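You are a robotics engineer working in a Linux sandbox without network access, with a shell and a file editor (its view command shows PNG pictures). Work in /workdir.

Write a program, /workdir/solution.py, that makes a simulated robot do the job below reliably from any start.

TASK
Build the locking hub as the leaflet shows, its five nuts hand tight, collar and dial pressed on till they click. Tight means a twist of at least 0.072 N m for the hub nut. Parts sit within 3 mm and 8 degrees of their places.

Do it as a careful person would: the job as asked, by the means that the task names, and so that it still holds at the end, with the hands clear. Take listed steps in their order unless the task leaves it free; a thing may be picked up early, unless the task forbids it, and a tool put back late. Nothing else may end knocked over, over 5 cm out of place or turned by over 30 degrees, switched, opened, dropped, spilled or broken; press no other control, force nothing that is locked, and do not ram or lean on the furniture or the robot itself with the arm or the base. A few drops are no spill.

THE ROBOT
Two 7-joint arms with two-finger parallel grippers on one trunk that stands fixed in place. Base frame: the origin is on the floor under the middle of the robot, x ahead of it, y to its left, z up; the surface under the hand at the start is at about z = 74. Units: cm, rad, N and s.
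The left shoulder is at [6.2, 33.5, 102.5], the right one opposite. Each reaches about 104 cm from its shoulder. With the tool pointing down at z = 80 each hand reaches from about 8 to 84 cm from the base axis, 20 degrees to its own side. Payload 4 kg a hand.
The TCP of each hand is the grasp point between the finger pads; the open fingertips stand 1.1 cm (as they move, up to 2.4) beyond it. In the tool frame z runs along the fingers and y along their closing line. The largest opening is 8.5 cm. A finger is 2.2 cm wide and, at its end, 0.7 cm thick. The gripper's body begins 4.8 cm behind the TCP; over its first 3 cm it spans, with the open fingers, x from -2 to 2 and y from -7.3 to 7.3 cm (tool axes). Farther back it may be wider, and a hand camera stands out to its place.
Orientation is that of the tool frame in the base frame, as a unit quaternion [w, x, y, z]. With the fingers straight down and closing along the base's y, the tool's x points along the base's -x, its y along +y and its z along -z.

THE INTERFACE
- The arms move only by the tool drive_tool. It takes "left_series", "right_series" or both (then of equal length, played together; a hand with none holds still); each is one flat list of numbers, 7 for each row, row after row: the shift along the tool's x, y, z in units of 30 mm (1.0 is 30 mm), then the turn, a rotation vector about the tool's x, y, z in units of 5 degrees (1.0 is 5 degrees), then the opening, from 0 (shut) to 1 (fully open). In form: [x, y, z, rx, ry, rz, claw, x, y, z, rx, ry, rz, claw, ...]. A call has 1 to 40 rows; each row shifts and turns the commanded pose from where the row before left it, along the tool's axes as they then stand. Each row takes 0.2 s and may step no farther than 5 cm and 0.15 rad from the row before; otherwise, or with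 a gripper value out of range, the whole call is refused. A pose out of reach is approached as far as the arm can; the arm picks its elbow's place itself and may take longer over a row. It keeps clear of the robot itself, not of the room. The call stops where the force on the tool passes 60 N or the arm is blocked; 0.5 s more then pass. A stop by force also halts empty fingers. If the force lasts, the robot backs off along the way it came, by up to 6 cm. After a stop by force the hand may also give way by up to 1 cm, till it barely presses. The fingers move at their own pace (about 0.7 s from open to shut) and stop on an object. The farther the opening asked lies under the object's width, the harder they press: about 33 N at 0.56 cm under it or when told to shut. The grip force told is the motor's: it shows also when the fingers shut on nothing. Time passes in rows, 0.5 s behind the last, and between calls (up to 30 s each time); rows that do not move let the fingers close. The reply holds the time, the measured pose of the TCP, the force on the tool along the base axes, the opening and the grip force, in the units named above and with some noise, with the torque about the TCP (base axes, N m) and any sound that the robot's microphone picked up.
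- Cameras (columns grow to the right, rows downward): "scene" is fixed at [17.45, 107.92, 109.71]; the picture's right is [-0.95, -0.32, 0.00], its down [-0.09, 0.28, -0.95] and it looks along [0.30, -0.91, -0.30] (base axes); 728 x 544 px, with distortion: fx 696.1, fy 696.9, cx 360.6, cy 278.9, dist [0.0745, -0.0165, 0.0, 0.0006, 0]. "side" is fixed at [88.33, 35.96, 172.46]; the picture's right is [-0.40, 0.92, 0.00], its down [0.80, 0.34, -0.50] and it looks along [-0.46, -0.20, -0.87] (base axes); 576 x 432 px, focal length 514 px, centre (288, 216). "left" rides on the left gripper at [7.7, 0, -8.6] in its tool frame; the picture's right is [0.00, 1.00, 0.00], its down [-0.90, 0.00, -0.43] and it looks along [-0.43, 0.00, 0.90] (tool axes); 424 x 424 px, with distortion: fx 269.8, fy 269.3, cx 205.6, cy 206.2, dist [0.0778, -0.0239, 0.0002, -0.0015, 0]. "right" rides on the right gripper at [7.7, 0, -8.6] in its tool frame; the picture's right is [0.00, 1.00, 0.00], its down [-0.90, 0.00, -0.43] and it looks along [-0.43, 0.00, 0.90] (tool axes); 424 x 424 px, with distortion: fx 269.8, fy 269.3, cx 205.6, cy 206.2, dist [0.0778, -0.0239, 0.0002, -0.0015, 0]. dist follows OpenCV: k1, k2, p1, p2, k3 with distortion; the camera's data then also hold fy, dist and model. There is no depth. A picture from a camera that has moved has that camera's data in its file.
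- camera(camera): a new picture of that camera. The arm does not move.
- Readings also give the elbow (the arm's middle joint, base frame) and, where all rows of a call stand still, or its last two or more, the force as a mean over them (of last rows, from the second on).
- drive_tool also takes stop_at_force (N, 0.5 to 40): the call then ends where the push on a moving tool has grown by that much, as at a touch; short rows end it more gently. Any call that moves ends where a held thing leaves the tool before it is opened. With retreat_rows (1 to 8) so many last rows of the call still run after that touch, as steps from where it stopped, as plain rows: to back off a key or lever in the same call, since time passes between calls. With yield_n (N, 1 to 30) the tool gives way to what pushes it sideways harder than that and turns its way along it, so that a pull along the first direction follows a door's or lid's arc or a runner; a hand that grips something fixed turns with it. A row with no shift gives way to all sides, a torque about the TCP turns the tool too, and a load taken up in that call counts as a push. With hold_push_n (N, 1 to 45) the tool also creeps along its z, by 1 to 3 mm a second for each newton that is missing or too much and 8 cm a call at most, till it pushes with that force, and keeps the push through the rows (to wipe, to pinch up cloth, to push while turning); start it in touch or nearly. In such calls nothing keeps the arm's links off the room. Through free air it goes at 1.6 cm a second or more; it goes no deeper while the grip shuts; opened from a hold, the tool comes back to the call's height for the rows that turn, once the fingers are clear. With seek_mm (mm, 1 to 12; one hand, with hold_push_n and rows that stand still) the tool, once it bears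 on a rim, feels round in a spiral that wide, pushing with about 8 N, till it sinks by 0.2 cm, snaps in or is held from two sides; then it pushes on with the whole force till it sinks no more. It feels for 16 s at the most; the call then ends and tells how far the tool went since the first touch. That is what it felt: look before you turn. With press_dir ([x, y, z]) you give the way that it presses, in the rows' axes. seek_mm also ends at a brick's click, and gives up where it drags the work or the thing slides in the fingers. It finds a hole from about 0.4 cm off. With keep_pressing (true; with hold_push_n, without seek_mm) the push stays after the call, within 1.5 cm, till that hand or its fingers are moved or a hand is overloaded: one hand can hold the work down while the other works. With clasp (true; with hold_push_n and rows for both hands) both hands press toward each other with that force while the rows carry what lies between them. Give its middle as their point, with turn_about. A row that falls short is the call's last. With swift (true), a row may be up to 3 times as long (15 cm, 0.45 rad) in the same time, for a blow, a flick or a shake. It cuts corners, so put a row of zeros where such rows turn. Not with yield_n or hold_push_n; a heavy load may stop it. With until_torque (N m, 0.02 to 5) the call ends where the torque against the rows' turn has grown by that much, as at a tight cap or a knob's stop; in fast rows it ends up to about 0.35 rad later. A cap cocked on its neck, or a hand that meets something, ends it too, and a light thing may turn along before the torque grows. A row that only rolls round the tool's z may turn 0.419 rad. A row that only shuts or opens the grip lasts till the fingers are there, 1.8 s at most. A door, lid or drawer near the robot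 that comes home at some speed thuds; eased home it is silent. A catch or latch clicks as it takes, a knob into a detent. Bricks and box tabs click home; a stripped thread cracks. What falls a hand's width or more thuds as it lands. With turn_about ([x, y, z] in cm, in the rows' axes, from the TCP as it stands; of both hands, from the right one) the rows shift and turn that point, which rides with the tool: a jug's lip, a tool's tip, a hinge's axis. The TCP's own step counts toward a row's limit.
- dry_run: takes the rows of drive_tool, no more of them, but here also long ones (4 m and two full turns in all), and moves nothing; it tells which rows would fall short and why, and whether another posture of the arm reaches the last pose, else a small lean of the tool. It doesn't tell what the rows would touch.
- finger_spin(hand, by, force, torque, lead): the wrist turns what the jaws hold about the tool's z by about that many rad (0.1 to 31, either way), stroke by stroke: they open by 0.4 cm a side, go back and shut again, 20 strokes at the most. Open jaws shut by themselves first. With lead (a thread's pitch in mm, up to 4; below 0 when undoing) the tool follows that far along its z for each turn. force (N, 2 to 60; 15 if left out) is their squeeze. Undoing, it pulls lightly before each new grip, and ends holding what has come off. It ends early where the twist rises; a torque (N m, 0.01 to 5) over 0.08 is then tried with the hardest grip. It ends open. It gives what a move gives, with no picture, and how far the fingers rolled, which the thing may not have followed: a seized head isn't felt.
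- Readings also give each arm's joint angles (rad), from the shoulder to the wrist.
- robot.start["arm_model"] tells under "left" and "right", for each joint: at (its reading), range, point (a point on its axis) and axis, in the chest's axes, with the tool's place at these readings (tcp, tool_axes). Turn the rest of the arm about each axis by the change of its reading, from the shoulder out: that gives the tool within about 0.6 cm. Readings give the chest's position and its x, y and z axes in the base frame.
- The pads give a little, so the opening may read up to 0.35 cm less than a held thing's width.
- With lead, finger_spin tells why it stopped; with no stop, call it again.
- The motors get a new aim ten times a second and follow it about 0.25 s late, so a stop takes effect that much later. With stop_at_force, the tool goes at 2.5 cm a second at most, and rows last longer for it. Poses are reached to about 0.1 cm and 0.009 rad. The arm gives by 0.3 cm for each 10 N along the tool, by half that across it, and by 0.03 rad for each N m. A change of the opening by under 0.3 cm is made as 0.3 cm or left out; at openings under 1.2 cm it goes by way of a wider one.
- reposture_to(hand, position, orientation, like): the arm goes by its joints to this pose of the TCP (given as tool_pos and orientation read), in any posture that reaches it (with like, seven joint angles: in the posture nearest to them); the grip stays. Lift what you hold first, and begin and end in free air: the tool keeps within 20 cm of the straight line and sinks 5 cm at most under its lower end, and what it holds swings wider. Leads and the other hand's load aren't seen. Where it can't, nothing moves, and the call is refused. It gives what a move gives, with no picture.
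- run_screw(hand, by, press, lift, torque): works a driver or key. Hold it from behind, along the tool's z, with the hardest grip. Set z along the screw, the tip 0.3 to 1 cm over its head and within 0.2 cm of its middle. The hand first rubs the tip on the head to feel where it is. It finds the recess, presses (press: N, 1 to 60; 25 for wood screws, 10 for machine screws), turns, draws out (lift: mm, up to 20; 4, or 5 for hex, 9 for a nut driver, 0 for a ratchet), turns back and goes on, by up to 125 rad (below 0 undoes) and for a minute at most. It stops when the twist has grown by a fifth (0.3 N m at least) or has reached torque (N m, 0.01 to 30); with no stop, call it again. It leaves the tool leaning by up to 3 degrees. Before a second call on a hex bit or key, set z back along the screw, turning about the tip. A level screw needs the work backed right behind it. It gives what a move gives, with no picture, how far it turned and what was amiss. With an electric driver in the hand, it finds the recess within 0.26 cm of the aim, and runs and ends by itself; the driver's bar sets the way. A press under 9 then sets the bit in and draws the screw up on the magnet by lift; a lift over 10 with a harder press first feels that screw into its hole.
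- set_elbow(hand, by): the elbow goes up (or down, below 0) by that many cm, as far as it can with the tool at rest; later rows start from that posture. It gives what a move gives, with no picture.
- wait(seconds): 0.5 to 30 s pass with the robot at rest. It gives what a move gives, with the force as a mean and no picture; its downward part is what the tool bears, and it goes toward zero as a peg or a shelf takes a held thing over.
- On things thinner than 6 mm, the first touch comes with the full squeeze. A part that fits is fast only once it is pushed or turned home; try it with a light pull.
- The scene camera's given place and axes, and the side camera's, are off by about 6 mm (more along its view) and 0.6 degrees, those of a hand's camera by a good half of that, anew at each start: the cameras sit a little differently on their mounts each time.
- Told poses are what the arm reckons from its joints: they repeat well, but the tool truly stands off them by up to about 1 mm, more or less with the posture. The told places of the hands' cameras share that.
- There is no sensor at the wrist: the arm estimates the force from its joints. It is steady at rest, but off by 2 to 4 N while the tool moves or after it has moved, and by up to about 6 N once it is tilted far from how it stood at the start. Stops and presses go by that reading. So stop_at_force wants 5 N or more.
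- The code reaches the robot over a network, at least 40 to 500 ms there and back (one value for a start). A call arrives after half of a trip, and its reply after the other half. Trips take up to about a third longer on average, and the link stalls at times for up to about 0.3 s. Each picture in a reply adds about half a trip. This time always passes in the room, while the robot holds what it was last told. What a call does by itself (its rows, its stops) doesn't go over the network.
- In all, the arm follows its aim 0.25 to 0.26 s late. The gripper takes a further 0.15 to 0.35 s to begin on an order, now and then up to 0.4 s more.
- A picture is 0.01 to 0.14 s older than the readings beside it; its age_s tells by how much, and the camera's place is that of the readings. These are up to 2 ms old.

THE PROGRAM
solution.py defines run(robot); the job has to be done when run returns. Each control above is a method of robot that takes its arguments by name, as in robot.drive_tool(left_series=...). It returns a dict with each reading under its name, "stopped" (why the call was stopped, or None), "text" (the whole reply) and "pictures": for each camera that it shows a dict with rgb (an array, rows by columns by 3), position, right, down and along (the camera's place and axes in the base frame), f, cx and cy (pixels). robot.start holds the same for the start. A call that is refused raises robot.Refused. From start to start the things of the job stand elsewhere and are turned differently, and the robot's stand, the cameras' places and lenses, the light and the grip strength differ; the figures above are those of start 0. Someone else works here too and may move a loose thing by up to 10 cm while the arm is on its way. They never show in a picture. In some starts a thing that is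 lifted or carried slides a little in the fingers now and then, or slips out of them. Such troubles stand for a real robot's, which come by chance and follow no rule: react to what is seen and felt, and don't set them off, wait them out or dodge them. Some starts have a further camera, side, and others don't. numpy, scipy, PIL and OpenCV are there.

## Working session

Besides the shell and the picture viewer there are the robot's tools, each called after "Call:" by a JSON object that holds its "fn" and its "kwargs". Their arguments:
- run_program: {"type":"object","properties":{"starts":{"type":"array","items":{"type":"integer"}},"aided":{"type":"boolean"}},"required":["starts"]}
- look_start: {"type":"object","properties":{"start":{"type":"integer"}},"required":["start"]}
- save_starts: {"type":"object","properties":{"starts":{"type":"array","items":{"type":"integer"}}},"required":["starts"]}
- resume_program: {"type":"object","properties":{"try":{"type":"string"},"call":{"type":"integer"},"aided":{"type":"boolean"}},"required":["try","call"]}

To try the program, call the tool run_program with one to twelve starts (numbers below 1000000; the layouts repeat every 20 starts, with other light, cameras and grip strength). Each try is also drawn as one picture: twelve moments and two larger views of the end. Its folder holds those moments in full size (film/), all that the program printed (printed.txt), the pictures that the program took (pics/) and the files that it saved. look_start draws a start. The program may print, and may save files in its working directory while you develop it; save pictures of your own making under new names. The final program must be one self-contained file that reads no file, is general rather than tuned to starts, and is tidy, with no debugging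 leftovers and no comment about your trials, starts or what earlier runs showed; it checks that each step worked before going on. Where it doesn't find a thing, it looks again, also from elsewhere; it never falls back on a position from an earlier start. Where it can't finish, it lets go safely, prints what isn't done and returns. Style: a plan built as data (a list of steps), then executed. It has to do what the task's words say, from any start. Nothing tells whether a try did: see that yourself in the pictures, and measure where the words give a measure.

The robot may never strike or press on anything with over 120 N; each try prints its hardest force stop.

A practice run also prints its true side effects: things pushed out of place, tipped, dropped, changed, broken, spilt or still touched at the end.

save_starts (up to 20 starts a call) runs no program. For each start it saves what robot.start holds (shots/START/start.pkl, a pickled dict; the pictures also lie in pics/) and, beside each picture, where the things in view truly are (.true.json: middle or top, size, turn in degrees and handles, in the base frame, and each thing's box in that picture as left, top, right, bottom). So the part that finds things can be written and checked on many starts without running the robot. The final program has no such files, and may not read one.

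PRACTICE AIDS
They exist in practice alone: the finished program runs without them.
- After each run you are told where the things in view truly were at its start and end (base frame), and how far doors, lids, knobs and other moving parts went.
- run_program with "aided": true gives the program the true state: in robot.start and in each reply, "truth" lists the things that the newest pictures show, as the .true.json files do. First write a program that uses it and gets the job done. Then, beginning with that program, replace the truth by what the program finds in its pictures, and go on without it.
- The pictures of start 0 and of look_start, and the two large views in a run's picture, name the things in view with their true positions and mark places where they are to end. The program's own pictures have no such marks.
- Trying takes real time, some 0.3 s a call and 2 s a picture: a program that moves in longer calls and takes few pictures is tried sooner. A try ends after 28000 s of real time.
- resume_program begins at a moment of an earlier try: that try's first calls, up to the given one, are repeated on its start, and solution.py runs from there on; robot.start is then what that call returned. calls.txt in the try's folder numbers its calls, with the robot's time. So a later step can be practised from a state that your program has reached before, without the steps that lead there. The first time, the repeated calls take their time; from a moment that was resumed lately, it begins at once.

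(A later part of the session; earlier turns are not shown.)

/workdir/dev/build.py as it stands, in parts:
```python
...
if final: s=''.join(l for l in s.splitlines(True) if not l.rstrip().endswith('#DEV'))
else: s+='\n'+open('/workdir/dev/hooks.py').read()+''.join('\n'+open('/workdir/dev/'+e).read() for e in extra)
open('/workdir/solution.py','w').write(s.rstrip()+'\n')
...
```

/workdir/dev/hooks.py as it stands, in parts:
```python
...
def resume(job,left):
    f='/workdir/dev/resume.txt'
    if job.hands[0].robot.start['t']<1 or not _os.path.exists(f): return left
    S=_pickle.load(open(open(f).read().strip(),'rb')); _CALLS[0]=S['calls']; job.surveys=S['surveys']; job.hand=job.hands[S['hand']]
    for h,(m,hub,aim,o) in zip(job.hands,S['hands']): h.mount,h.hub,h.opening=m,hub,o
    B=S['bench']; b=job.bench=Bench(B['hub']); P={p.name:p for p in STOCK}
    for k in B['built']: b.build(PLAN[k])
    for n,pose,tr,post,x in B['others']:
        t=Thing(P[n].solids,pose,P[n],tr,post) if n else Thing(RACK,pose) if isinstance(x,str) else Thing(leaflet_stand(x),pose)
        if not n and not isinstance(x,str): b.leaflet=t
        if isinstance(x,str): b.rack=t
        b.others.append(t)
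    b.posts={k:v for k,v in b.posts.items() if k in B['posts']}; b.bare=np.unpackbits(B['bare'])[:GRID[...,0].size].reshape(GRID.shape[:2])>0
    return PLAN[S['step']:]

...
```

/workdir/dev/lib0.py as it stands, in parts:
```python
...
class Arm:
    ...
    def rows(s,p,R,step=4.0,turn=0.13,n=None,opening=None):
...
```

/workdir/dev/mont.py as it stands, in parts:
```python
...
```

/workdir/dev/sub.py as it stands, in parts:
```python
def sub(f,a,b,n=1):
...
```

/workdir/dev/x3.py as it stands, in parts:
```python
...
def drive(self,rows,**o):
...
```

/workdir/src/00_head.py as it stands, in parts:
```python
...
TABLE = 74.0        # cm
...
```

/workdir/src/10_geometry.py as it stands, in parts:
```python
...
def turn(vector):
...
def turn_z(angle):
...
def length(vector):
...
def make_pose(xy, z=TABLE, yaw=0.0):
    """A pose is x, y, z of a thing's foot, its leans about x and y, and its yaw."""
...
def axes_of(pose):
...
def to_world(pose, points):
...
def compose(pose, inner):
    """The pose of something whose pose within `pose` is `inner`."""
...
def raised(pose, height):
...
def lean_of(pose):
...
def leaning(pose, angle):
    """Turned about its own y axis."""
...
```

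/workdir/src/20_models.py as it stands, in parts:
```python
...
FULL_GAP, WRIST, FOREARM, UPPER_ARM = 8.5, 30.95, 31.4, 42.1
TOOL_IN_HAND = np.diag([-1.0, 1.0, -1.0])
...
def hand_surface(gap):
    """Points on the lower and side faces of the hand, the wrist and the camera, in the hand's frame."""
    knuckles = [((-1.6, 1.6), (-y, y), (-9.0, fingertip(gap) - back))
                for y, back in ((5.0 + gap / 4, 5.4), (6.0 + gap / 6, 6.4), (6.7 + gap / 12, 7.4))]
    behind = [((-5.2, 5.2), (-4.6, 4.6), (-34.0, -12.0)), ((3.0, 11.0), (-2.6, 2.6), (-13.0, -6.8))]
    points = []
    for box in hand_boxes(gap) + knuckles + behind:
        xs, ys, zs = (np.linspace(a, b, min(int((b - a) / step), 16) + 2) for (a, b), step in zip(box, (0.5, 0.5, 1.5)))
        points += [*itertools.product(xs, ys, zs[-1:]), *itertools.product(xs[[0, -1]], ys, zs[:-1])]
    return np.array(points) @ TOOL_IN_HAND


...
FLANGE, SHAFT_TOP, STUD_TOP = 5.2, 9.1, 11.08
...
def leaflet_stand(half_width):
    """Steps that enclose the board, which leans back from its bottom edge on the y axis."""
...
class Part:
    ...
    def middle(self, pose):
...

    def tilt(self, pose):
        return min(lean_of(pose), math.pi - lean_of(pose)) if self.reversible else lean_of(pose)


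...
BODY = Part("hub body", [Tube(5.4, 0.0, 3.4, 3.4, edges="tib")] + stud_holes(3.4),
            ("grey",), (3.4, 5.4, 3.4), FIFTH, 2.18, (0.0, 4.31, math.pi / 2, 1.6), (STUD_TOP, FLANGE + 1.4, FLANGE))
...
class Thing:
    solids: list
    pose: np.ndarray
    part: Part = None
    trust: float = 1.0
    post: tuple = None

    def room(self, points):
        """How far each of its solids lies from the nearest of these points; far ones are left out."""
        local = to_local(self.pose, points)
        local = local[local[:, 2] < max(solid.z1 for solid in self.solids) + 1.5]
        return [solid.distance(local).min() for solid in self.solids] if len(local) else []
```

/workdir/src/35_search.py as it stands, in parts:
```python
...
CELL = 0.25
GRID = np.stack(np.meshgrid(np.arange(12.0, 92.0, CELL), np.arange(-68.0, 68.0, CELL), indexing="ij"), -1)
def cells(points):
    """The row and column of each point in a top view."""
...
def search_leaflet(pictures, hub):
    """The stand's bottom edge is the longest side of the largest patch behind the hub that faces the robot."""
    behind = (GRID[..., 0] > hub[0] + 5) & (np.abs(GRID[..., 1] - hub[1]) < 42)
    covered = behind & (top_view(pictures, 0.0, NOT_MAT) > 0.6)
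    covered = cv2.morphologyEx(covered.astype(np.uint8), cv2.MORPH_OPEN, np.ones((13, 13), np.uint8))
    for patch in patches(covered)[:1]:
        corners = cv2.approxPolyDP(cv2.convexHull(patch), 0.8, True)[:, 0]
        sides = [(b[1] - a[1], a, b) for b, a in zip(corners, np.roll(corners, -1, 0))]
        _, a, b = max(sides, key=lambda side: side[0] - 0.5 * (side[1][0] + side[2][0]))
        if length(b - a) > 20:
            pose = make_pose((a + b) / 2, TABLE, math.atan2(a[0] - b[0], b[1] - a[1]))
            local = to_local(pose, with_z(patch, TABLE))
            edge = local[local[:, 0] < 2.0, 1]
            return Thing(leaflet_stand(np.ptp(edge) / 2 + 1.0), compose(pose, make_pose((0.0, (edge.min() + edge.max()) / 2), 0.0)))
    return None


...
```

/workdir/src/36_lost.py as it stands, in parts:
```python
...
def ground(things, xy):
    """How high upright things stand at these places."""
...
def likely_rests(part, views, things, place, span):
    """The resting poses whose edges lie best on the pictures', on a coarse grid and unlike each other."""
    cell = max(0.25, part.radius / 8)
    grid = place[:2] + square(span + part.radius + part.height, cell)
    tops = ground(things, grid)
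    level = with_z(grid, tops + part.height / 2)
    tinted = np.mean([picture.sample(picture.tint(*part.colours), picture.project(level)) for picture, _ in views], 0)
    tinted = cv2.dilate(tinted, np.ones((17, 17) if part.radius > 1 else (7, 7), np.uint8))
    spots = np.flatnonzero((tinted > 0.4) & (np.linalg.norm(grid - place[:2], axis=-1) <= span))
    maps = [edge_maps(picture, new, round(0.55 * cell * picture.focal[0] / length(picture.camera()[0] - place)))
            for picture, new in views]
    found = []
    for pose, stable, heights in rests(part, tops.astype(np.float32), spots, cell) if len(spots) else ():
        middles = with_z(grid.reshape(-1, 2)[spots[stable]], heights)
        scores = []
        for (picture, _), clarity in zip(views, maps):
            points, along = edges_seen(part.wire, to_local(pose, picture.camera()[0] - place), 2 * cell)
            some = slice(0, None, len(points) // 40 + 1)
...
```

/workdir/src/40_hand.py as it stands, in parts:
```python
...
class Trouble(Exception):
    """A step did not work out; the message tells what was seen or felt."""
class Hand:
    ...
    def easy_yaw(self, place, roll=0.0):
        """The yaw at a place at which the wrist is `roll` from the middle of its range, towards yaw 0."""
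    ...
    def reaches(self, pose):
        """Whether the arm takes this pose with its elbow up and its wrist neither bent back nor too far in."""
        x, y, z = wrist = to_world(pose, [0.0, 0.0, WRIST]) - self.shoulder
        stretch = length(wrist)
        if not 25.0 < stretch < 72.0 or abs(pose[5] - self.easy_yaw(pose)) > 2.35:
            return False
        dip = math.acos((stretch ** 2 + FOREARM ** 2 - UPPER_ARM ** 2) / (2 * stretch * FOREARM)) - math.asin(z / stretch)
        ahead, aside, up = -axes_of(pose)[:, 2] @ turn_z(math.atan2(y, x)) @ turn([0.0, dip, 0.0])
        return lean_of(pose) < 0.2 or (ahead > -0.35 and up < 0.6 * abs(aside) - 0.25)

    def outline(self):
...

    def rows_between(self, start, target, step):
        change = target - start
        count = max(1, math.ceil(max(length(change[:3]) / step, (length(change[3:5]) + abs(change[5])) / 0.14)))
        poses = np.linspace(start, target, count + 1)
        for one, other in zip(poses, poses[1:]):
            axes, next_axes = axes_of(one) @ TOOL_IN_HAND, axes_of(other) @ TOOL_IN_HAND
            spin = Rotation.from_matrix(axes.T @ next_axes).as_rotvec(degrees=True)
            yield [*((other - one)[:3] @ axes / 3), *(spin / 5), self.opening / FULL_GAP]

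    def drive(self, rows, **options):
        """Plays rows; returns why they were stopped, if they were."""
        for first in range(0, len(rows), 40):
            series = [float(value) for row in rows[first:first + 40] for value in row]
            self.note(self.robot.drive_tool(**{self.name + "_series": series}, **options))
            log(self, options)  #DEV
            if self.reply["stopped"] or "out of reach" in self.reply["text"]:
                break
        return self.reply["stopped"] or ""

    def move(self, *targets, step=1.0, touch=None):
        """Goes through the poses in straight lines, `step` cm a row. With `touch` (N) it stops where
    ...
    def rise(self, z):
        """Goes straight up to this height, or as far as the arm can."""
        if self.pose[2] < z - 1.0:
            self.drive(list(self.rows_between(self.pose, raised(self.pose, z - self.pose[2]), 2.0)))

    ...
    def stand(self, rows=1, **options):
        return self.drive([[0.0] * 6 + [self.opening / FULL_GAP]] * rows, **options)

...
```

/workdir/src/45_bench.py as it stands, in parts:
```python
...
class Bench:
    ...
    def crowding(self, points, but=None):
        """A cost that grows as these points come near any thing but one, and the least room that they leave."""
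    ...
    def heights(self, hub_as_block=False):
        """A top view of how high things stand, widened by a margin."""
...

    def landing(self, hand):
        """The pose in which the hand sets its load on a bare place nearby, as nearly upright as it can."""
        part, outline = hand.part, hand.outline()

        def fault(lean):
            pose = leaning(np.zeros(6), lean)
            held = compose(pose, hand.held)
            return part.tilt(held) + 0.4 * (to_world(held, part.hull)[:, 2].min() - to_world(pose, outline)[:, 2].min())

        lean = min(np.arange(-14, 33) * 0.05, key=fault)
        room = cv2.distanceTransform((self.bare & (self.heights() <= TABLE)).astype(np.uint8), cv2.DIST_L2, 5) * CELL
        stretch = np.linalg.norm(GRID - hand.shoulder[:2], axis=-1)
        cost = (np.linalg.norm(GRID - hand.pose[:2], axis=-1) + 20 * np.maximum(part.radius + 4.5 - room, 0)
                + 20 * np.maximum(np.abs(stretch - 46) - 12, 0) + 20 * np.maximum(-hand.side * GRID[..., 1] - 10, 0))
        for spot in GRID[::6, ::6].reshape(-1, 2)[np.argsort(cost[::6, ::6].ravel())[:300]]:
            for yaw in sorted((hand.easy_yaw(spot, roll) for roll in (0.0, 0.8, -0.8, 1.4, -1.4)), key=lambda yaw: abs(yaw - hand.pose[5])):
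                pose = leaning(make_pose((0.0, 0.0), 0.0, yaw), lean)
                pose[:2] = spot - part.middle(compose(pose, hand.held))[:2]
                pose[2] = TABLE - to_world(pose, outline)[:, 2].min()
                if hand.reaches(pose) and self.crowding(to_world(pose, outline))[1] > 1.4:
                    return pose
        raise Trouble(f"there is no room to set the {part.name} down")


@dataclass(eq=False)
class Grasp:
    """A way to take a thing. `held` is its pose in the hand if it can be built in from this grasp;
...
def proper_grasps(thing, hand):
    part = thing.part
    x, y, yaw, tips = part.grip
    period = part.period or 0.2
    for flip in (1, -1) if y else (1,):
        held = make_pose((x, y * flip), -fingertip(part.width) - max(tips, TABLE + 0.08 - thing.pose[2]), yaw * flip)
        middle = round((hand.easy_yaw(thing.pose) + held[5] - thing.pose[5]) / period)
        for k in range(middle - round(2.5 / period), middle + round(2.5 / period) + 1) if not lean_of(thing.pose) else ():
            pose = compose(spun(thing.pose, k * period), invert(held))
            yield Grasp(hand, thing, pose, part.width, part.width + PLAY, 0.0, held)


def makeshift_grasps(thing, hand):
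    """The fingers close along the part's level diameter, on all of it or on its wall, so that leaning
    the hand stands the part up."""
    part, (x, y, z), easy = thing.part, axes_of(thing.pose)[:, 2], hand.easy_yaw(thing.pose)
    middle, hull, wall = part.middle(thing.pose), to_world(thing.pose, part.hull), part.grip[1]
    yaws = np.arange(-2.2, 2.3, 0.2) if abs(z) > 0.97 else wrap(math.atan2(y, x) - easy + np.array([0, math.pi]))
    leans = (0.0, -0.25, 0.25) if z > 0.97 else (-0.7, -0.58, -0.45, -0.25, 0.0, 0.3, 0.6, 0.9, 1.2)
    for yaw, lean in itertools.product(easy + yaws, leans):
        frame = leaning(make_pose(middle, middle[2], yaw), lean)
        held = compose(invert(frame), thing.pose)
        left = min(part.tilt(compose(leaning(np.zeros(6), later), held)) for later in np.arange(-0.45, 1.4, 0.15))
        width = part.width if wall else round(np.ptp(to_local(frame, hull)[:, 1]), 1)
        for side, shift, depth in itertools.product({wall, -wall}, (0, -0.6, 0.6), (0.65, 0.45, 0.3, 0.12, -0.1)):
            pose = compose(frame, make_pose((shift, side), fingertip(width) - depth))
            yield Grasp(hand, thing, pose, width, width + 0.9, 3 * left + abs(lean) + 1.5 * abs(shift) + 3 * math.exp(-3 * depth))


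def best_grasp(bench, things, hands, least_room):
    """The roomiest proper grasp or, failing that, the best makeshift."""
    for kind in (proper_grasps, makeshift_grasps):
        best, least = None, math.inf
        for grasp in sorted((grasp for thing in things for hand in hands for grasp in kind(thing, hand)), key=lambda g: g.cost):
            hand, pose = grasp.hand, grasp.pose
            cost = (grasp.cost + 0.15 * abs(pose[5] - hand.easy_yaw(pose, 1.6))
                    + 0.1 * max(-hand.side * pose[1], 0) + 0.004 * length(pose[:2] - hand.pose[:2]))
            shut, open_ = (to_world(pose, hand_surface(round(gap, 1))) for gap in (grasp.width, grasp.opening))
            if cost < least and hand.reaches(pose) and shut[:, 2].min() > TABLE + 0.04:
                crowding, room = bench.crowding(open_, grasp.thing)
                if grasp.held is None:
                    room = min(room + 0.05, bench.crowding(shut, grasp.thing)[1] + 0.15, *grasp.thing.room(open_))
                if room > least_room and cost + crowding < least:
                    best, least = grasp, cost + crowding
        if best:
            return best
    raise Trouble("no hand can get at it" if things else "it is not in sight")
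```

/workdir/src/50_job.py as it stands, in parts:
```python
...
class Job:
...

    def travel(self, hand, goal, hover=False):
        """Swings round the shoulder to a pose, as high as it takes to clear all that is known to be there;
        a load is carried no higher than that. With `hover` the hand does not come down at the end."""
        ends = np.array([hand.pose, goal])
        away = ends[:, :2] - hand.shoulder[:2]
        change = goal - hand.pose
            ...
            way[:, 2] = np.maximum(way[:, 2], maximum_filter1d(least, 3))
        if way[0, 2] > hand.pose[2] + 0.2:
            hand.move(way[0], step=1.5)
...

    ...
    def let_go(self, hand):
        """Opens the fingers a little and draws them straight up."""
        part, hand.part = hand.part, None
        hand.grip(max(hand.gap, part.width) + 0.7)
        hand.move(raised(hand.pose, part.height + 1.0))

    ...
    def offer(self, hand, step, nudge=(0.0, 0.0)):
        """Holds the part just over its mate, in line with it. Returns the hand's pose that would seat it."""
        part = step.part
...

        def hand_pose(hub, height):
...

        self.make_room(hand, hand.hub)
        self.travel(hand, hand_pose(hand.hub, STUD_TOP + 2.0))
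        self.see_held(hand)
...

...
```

```bash
cd /workdir/dev && cat > e1.py <<'EOF'
from sub import sub
# hand model
sub('20_models.py','behind = [((-5.2, 5.2), (-4.6, 4.6), (-34.0, -12.0)),','behind = [((-5.4, 5.4), (-5.0, 5.0), (-34.0, -8.5)),')
sub('20_models.py','''    post: tuple = None

''','''    post: tuple = None
    slopes: bool = False

''')
sub('35_search.py','''            return Thing(leaflet_stand(np.ptp(edge) / 2 + 1.0), compose(pose, make_pose((0.0, (edge.min() + edge.max()) / 2), 0.0)))''',
'''            pose = compose(pose, make_pose((0.0, (edge.min() + edge.max()) / 2), 0.0))
            return Thing(leaflet_stand(np.ptp(edge) / 2 + 1.0), pose, slopes=True)''')
sub('36_lost.py','''    spots = np.flatnonzero((tinted > 0.4) & (np.linalg.norm(grid - place[:2], axis=-1) <= span))
''','''    slope = ground([thing for thing in things if thing.slopes], grid) > TABLE
    spots = np.flatnonzero((tinted > 0.4) & ~slope & (np.linalg.norm(grid - place[:2], axis=-1) <= span))
''')
# reach
sub('40_hand.py','''        ahead, aside, up = -axes_of(pose)[:, 2] @ turn_z(math.atan2(y, x)) @ turn([0.0, dip, 0.0])
        return lean_of(pose) < 0.2 or (ahead > -0.35 and up < 0.6 * abs(aside) - 0.25)
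''','''        forearm = turn_z(math.atan2(y, x)) @ turn([0.0, dip, 0.0])
        roll, bend, twist = Rotation.from_matrix(forearm.T @ -axes_of(pose)[:, ::-1]).as_euler("XYX")
        return lean_of(pose) < 0.2 or (abs(roll) < 1.9 and 0.4 < bend < 1.93 and abs(twist) < 2.5 and math.hypot(x, y) > 28)

    def can_follow(self, poses):
        poses = [self.pose, *poses[::len(poses) // 39 + 1], poses[-1]]
        series = [value for one, other in zip(poses, poses[1:]) for value in self.row(one, other)]
        return "fall short" not in self.robot.dry_run(**{self.name + "_series": series})["text"]

    def way_to(self, goal, pivot=None):
        """Poses from here to a goal, along which the TCP swings round a pivot, or else the wrist round the shoulder."""
        pivot, lever = (self.shoulder, WRIST) if pivot is None else (pivot, 0.0)
        change = goal - self.pose
        count = math.ceil(max(length(change[:3]) / 3.0, (length(change[3:5]) + abs(change[5])) / 0.12, 1)) + 1
        way = np.linspace(self.pose, goal, count)
        leans = np.linspace(*(pose[3:5] @ turn_z(pose[5])[:2, :2] for pose in way[[0, -1]]), count)
        way[:, 3:5] = [turn_z(yaw)[:2, :2] @ lean for yaw, lean in zip(way[:, 5], leans)]
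        away = np.array([to_world(pose, [0.0, 0.0, lever])[:2] - pivot[:2] for pose in way]) @ [1, 1j]
        swing = away[0] * (away[-1] / away[0]) ** np.linspace(0, 1, count) - away
        way[:, :2] += np.c_[swing.real, swing.imag]
        return way
''')
sub('40_hand.py','''    def rows_between(self, start, target, step):
        change = target - start
        count = max(1, math.ceil(max(length(change[:3]) / step, (length(change[3:5]) + abs(change[5])) / 0.14)))
        poses = np.linspace(start, target, count + 1)
        for one, other in zip(poses, poses[1:]):
            axes, next_axes = axes_of(one) @ TOOL_IN_HAND, axes_of(other) @ TOOL_IN_HAND
            spin = Rotation.from_matrix(axes.T @ next_axes).as_rotvec(degrees=True)
            yield [*((other - one)[:3] @ axes / 3), *(spin / 5), self.opening / FULL_GAP]
''','''    def row(self, start, target):
        axes, next_axes = axes_of(start) @ TOOL_IN_HAND, axes_of(target) @ TOOL_IN_HAND
        spin = Rotation.from_matrix(axes.T @ next_axes).as_rotvec(degrees=True)
        return np.r_[(target - start)[:3] @ axes / 3, spin / 5, self.opening / FULL_GAP].tolist()

    def rows_between(self, start, target, step):
        change = target - start
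        count = max(1, math.ceil(max(length(change[:3]) / step, (length(change[3:5]) + abs(change[5])) / 0.14)))
        poses = np.linspace(start, target, count + 1)
        return [self.row(one, other) for one, other in zip(poses, poses[1:])]
''')
sub('40_hand.py','self.drive(list(self.rows_between(self.pose, raised(self.pose, z - self.pose[2]), 2.0)))','self.drive(self.rows_between(self.pose, raised(self.pose, z - self.pose[2]), 2.0))')
sub('40_hand.py','series = [float(value) for row in rows[first:first + 40] for value in row]','series = [value for row in rows[first:first + 40] for value in row]')
sub('40_hand.py','return self.drive([[0.0] * 6 + [self.opening / FULL_GAP]] * rows, **options)','return self.drive([[0.0] * 6 + [float(self.opening / FULL_GAP)]] * rows, **options)')
sub('20_models.py','''    def tilt(self, pose):
''','''    def clear_of(self, pose):
        """The pose to which a hand that has let go of it in this one draws back."""
        return compose(pose, make_pose((0.0, 0.0), self.height + 1.0 + 1.5 * self.radius * math.sin(lean_of(pose))))

    def tilt(self, pose):
''')
# landing
s=open('/workdir/src/45_bench.py').read()
a=s.index('    def landing(self, hand):'); b=s.index('@dataclass(eq=False)\nclass Grasp')
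s=s[:a]+'''    def route(self, hand, goal, pivot=None):
        """The hand's way to a pose, as high as it takes to clear all that is known to be there;
        a load is carried no higher than that."""
        way, outline = hand.way_to(goal, pivot), hand.outline()
        if hand.part:
            way[:-1, 2] = min(hand.pose[2], goal[2])
        tops = np.maximum(self.heights(bool(hand.part)), TABLE + BODY.height) + 1.2
        least = [pose[2] + (tops[tuple(cells(points).T)] - points[:, 2]).max()
                 for pose in way for points in [to_world(pose, outline)]]
        way[:, 2] = np.maximum(way[:, 2], maximum_filter1d(least, 3))
        return way

    def landings(self, hand, lean):
        """Poses with this lean in which the hand sets its load on a bare place, near ones first."""
        part, outline, found = hand.part, hand.outline(), []
        room = cv2.distanceTransform((self.bare & (self.heights() <= TABLE)).astype(np.uint8), cv2.DIST_L2, 5) * CELL
        stretch = np.linalg.norm(GRID - hand.shoulder[:2], axis=-1)
        cost = (np.linalg.norm(GRID - hand.pose[:2], axis=-1) + 20 * np.maximum(part.radius + 4.5 - room, 0)
                + 20 * np.maximum(np.abs(stretch - 46) - 12, 0) + 20 * np.maximum(-hand.side * GRID[..., 1] - 10, 0))
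        for spot in GRID[::8, ::8].reshape(-1, 2)[np.argsort(cost[::8, ::8].ravel())[:300]]:
            for yaw in sorted((hand.easy_yaw(spot, roll) for roll in (0.0, 0.8, -0.8, 1.4, -1.4)), key=lambda yaw: abs(yaw - hand.pose[5])):
                pose = leaning(make_pose((0.0, 0.0), 0.0, yaw), lean)
                pose[:2] = spot - part.middle(compose(pose, hand.held))[:2]
                pose[2] = TABLE - to_world(pose, outline)[:, 2].min()
                if all(length((pose - other) * [1, 1, 0, 0, 0, 10]) > 6 for other in found) and all(
                        hand.reaches(each) and self.crowding(to_world(each, outline))[1] > 1.4 for each in (pose, part.clear_of(pose))):
                    found.append(pose)
                    yield pose

    def landing(self, hand):
        """A pose that the arm can get to, in which the hand sets its load down as nearly upright as it can."""
        def fault(lean):
            pose = leaning(np.zeros(6), lean)
            held = compose(pose, hand.held)
            fall = to_world(held, hand.part.hull)[:, 2].min() - to_world(pose, hand.outline())[:, 2].min()
            return hand.part.tilt(held) + 0.4 * fall

        best = min(np.arange(-14, 31) * 0.05, key=fault)
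        for lean in (best, 0.8 * best, 0.0):
            for pose in itertools.islice(self.landings(hand, lean), 10):
                if hand.can_follow([*self.route(hand, raised(pose, 1.5)), pose]):
                    return pose
        raise Trouble(f"there is no room to set the {hand.part.name} down")


'''+s[b:]
open('/workdir/src/45_bench.py','w').write(s)
sub('45_bench.py','max(tips, TABLE + 0.08 - thing.pose[2])','max(tips, TABLE - 0.05 - thing.pose[2])')
sub('45_bench.py','shut, open_ = (to_world(pose, hand_surface(round(gap, 1))) for gap','shut, open_ = (to_world(raised(pose, 0.12), hand_surface(round(gap, 1))) for gap')
sub('45_bench.py','np.arange(-0.45, 1.4, 0.15)','np.arange(-0.45, 1.25, 0.15)')
s=open('/workdir/src/50_job.py').read()
a=s.index('    def travel(self'); b=s.index('        if way[0, 2] > hand.pose[2] + 0.2:')
s=s[:a]+'''    def travel(self, hand, goal, hover=False, pivot=None):
        """Goes to a pose over everything that is in the way. With `hover` it does not come down at the end."""
        way = self.bench.route(hand, goal, pivot) if self.bench else hand.way_to(goal)
'''+s[b:]
open('/workdir/src/50_job.py','w').write(s)
sub('50_job.py','''        """Opens the fingers a little and draws them straight up."""''','''        """Opens the fingers a little and draws them back along their length."""''')
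sub('50_job.py','hand.move(raised(hand.pose, part.height + 1.0))','hand.move(part.clear_of(hand.pose))')
sub('50_job.py','''        """Holds the part just over its mate, in line with it. Returns the hand's pose that would seat it."""''',
'''        """Holds the part just over its mate, in line with it; one for a stud is carried round the open bore.
        Returns the hand's pose that would seat it."""''')
sub('50_job.py','self.travel(hand, hand_pose(hand.hub, STUD_TOP + 2.0))','self.travel(hand, hand_pose(hand.hub, STUD_TOP + 2.0), pivot=hand.hub if site[:2].any() else None)')
sub('/workdir/dev/hooks.py',"else Thing(leaflet_stand(x),pose)","else Thing(leaflet_stand(x),pose,slopes=True)")
EOF
python e1.py && cd .. && python dev/build.py x3.py && cat dev/ls.py && ls runs/021_start101/s*.pkl runs/021_start97/s[0-9]*.pkl | grep -v state | tr '\n' ' '
```

```text
1700 lines
import sys,time
from load import *
P={p.name:p for p in STOCK}; P['dial']=DIAL
def unpack(T):
    out=[]
    for n,pose,x in T:
        if n: out.append(Thing(P[n].solids,pose,P[n]))
        elif x=='rack': out.append(Thing(RACK,pose))
        else:
            sol=[]
            for k,d in x[1]:
                o=object.__new__(globals()[k]); o.__dict__.update(d); sol.append(o)
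            out.append(Thing(sol,pose))
    return out
def case(f):
    S=pickle.load(open(f,'rb')); d=os.path.dirname(f); pics=[getpic(f'{d}/p{k:03d}.pkl') for k in S['pics']]
    part=P[S['part']]; things=unpack(S['things'])
    T=pickle.load(open(f'{d}/p{S["pics"][-1]:03d}.pkl','rb'))['truth'] if pics else []
    T=[t for t in T or [] if t['name']==part.name and length(np.array(t['centre'][:2])-S['place'][:2])<S['span']+1 and t['centre'][2]>70]
    # things dropped earlier in the experiment are unknown to the bench: any of them is a right answer
    T=[t for t in T if all(x.part is not part or length(x.pose[:2]-t['centre'][:2])>1 for x in things)]
    return S,part,pics,things,T
if __name__=='__main__':
    V='-v' in sys.argv; ims=[]
    fs=[f for a in sys.argv[1:] if a[0]!='-' for f in sorted(glob.glob('/workdir/runs/'+a+'.pkl')) if 'state' not in f]
    for f in fs:
        S,part,pics,things,T=case(f)
        if not pics or ('-w' in sys.argv and S['span']<8) or ('-c' in sys.argv and S['span']>8): continue
        t0=time.time(); seat=compose(S['hub'],raised(S['site'],part.heights[2]))
        th=search_lost(part,pics,things,np.array(S['place']),S['span'],seat); pose,share=th.pose,th.trust-1
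        c=to_world(pose,[0,0,part.height/2]); t=min(T,key=lambda t:length(c-t['centre']),default=None)
        err=length(c-t['centre']) if t else -1
        print(f[-14:-4],part.name[-6:],S['span'],'%.2f'%share,np.round(c-S['hub'][:3],1),round(np.degrees(lean_of(pose))),'| true',*((np.round(t['centre']-S['hub'][:3],1),t['tilt']) if t else ()),'err %.2f'%err,'BAD' if err>0.35 else '','%.0fs'%(time.time()-t0),flush=True)
        if '-d' in sys.argv:
            for p in pics:
                im=draw(p,[(part.wire,pose)],4 if part.radius<2 else 2); cc=(p.project(np.array(t['centre']) if t and '-t' in sys.argv else c))*(4 if part.radius<2 else 2)
                ims.append(cv2.getRectSubPix(im,(300,300),(float(cc[0]),float(cc[1]))))
    if ims: cv2.imwrite('a.png',mont(ims,4))
runs/021_start101/s030.pkl runs/021_start101/s034.pkl runs/021_start101/s064.pkl runs/021_start101/s074.pkl runs/021_start101/s078.pkl runs/021_start101/s103.pkl runs/021_start101/s122.pkl runs/021_start101/s126.pkl runs/021_start101/s130.pkl runs/021_start101/s136.pkl runs/021_start101/s161.pkl runs/021_start101/s171.pkl runs/021_start101/s175.pkl runs/021_start101/s179.pkl runs/021_start101/s183.pkl runs/021_start101/s187.pkl runs/021_start101/s191.pkl runs/021_start101/s203.pkl runs/021_start101/s207.pkl runs/021_start101/s211.pkl runs/021_start101/s215.pkl runs/021_start101/s219.pkl runs/021_start101/s223.pkl runs/021_start101/s236.pkl runs/021_start101/s240.pkl runs/021_start101/s244.pkl runs/021_start101/s248.pkl runs/021_start101/s252.pkl runs/021_start101/s256.pkl runs/021_start101/s260.pkl runs/021_start101/s264.pkl runs/021_start97/s030.pkl runs/021_start97/s034.pkl runs/021_start97/s064.pkl runs/021_start97/s074.pkl runs/021_start97/s093.pkl runs/021_start97/s097.pkl runs/021_start97/s103.pkl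 runs/021_start97/s134.pkl runs/021_start97/s138.pkl runs/021_start97/s144.pkl runs/021_start97/s163.pkl runs/021_start97/s167.pkl runs/021_start97/s171.pkl runs/021_start97/s175.pkl runs/021_start97/s181.pkl runs/021_start97/s193.pkl runs/021_start97/s197.pkl runs/021_start97/s201.pkl runs/021_start97/s205.pkl runs/021_start97/s215.pkl runs/021_start97/s219.pkl 
```

```bash
cd /workdir/dev && cat load.py; python ls.py 021_start101/s161 021_start101/s171 021_start101/s207 021_start97/s197 021_start97/s205 021_start97/s201 -d
```

```text
import glob,pickle,os
for _f in sorted(glob.glob('/workdir/src/[0-9]*.py')):
    exec(compile(open(_f).read(),_f,'exec'))
np.set_printoptions(suppress=True,linewidth=170,precision=3)
import sys
def dbg(*a):
    if '-v' in sys.argv: print(*[np.round(x,3) if isinstance(x,(np.ndarray,float)) else x for x in a])
def getpic(f,mount=None):
    r=pickle.load(open(f,'rb')); h,sh=list(r['pictures'].items())[0]
    if 'pose' in r:
        p=Picture(sh,r['pose'][:3],r['gap'],r['mount'] if mount is None else mount); p.hand=r['pose']; return p
    m=np.zeros(6) if mount is None else mount
    if 'reading' in r: return Picture(sh,r['reading'][h+'_tool_pos'],r['reading'][h+'_finger_gap'],m)
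    R=np.stack([sh['right'],sh['down'],sh['along']],1)@CAMERA_AXES.T
    return Picture(sh,np.array(sh['position'])-R@CAMERA_PLACE,8.5,m)
def draw(pic,items,s=3,crop=None):
    im=cv2.resize(pic.rgb[:,:,::-1].astype(np.uint8),None,fx=s,fy=s,interpolation=cv2.INTER_CUBIC)
    allp=[]
    for (solids,pose),c in zip(items,[(0,0,255),(255,255,0),(255,0,255)]*20):
        _,px,_=pic.edges(solids,pose); allp.append(px)
        for u in (px+.5)*s-.5: im[int(round(u[1])),int(round(u[0]))]=c
        if s>3:
            for u in (px+.5)*s-.5: cv2.circle(im,(int(round(u[0])),int(round(u[1]))),1,c,-1)
    if crop=='mask':
        m=cv2.resize(pic.clear,None,fx=s,fy=s,interpolation=cv2.INTER_NEAREST); im[m==0]//=2; im[m==0,0]+=80
    elif crop:
        a=allp[0]; c=((a.min(0)+a.max(0))/2*s).astype(int) if len(a) else np.array([212,212])*s
        im=cv2.getRectSubPix(im,(crop,crop),(float(c[0]),float(c[1])))
    return im
from mont import mont
VERBOSE='-v' in sys.argv
rt101/s161 ub nut 2.88 0.59 [-16.9 -17.9   0.7] 97 | true [-16.9 -17.9   0.7] 98 err 0.06  6s
rt101/s171 ub nut 2.3 0.58 [-16.9 -17.9   0.8] 98 | true [-16.9 -17.9   0.7] 98 err 0.15  6s
rt101/s207 ub nut 2.3 0.61 [-16.9 -17.9   0.8] 100 | true [-16.9 -17.9   0.7] 98 err 0.12  6s
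art97/s197 ub nut 2.88 0.67 [ -6.8 -35.9   0.7] 93 | true [ -6.9 -35.9   0.7] 98 err 0.09  4s
art97/s205 ub nut 2.88 0.00 [ -7.1 -36.6   0.6] 180 | true err -1.00  1s
art97/s201 ub nut 2.88 0.66 [ -7.1 -36.8   0.8] 104 | true [ -7.1 -36.8   0.7] 98 err 0.08  4s
```

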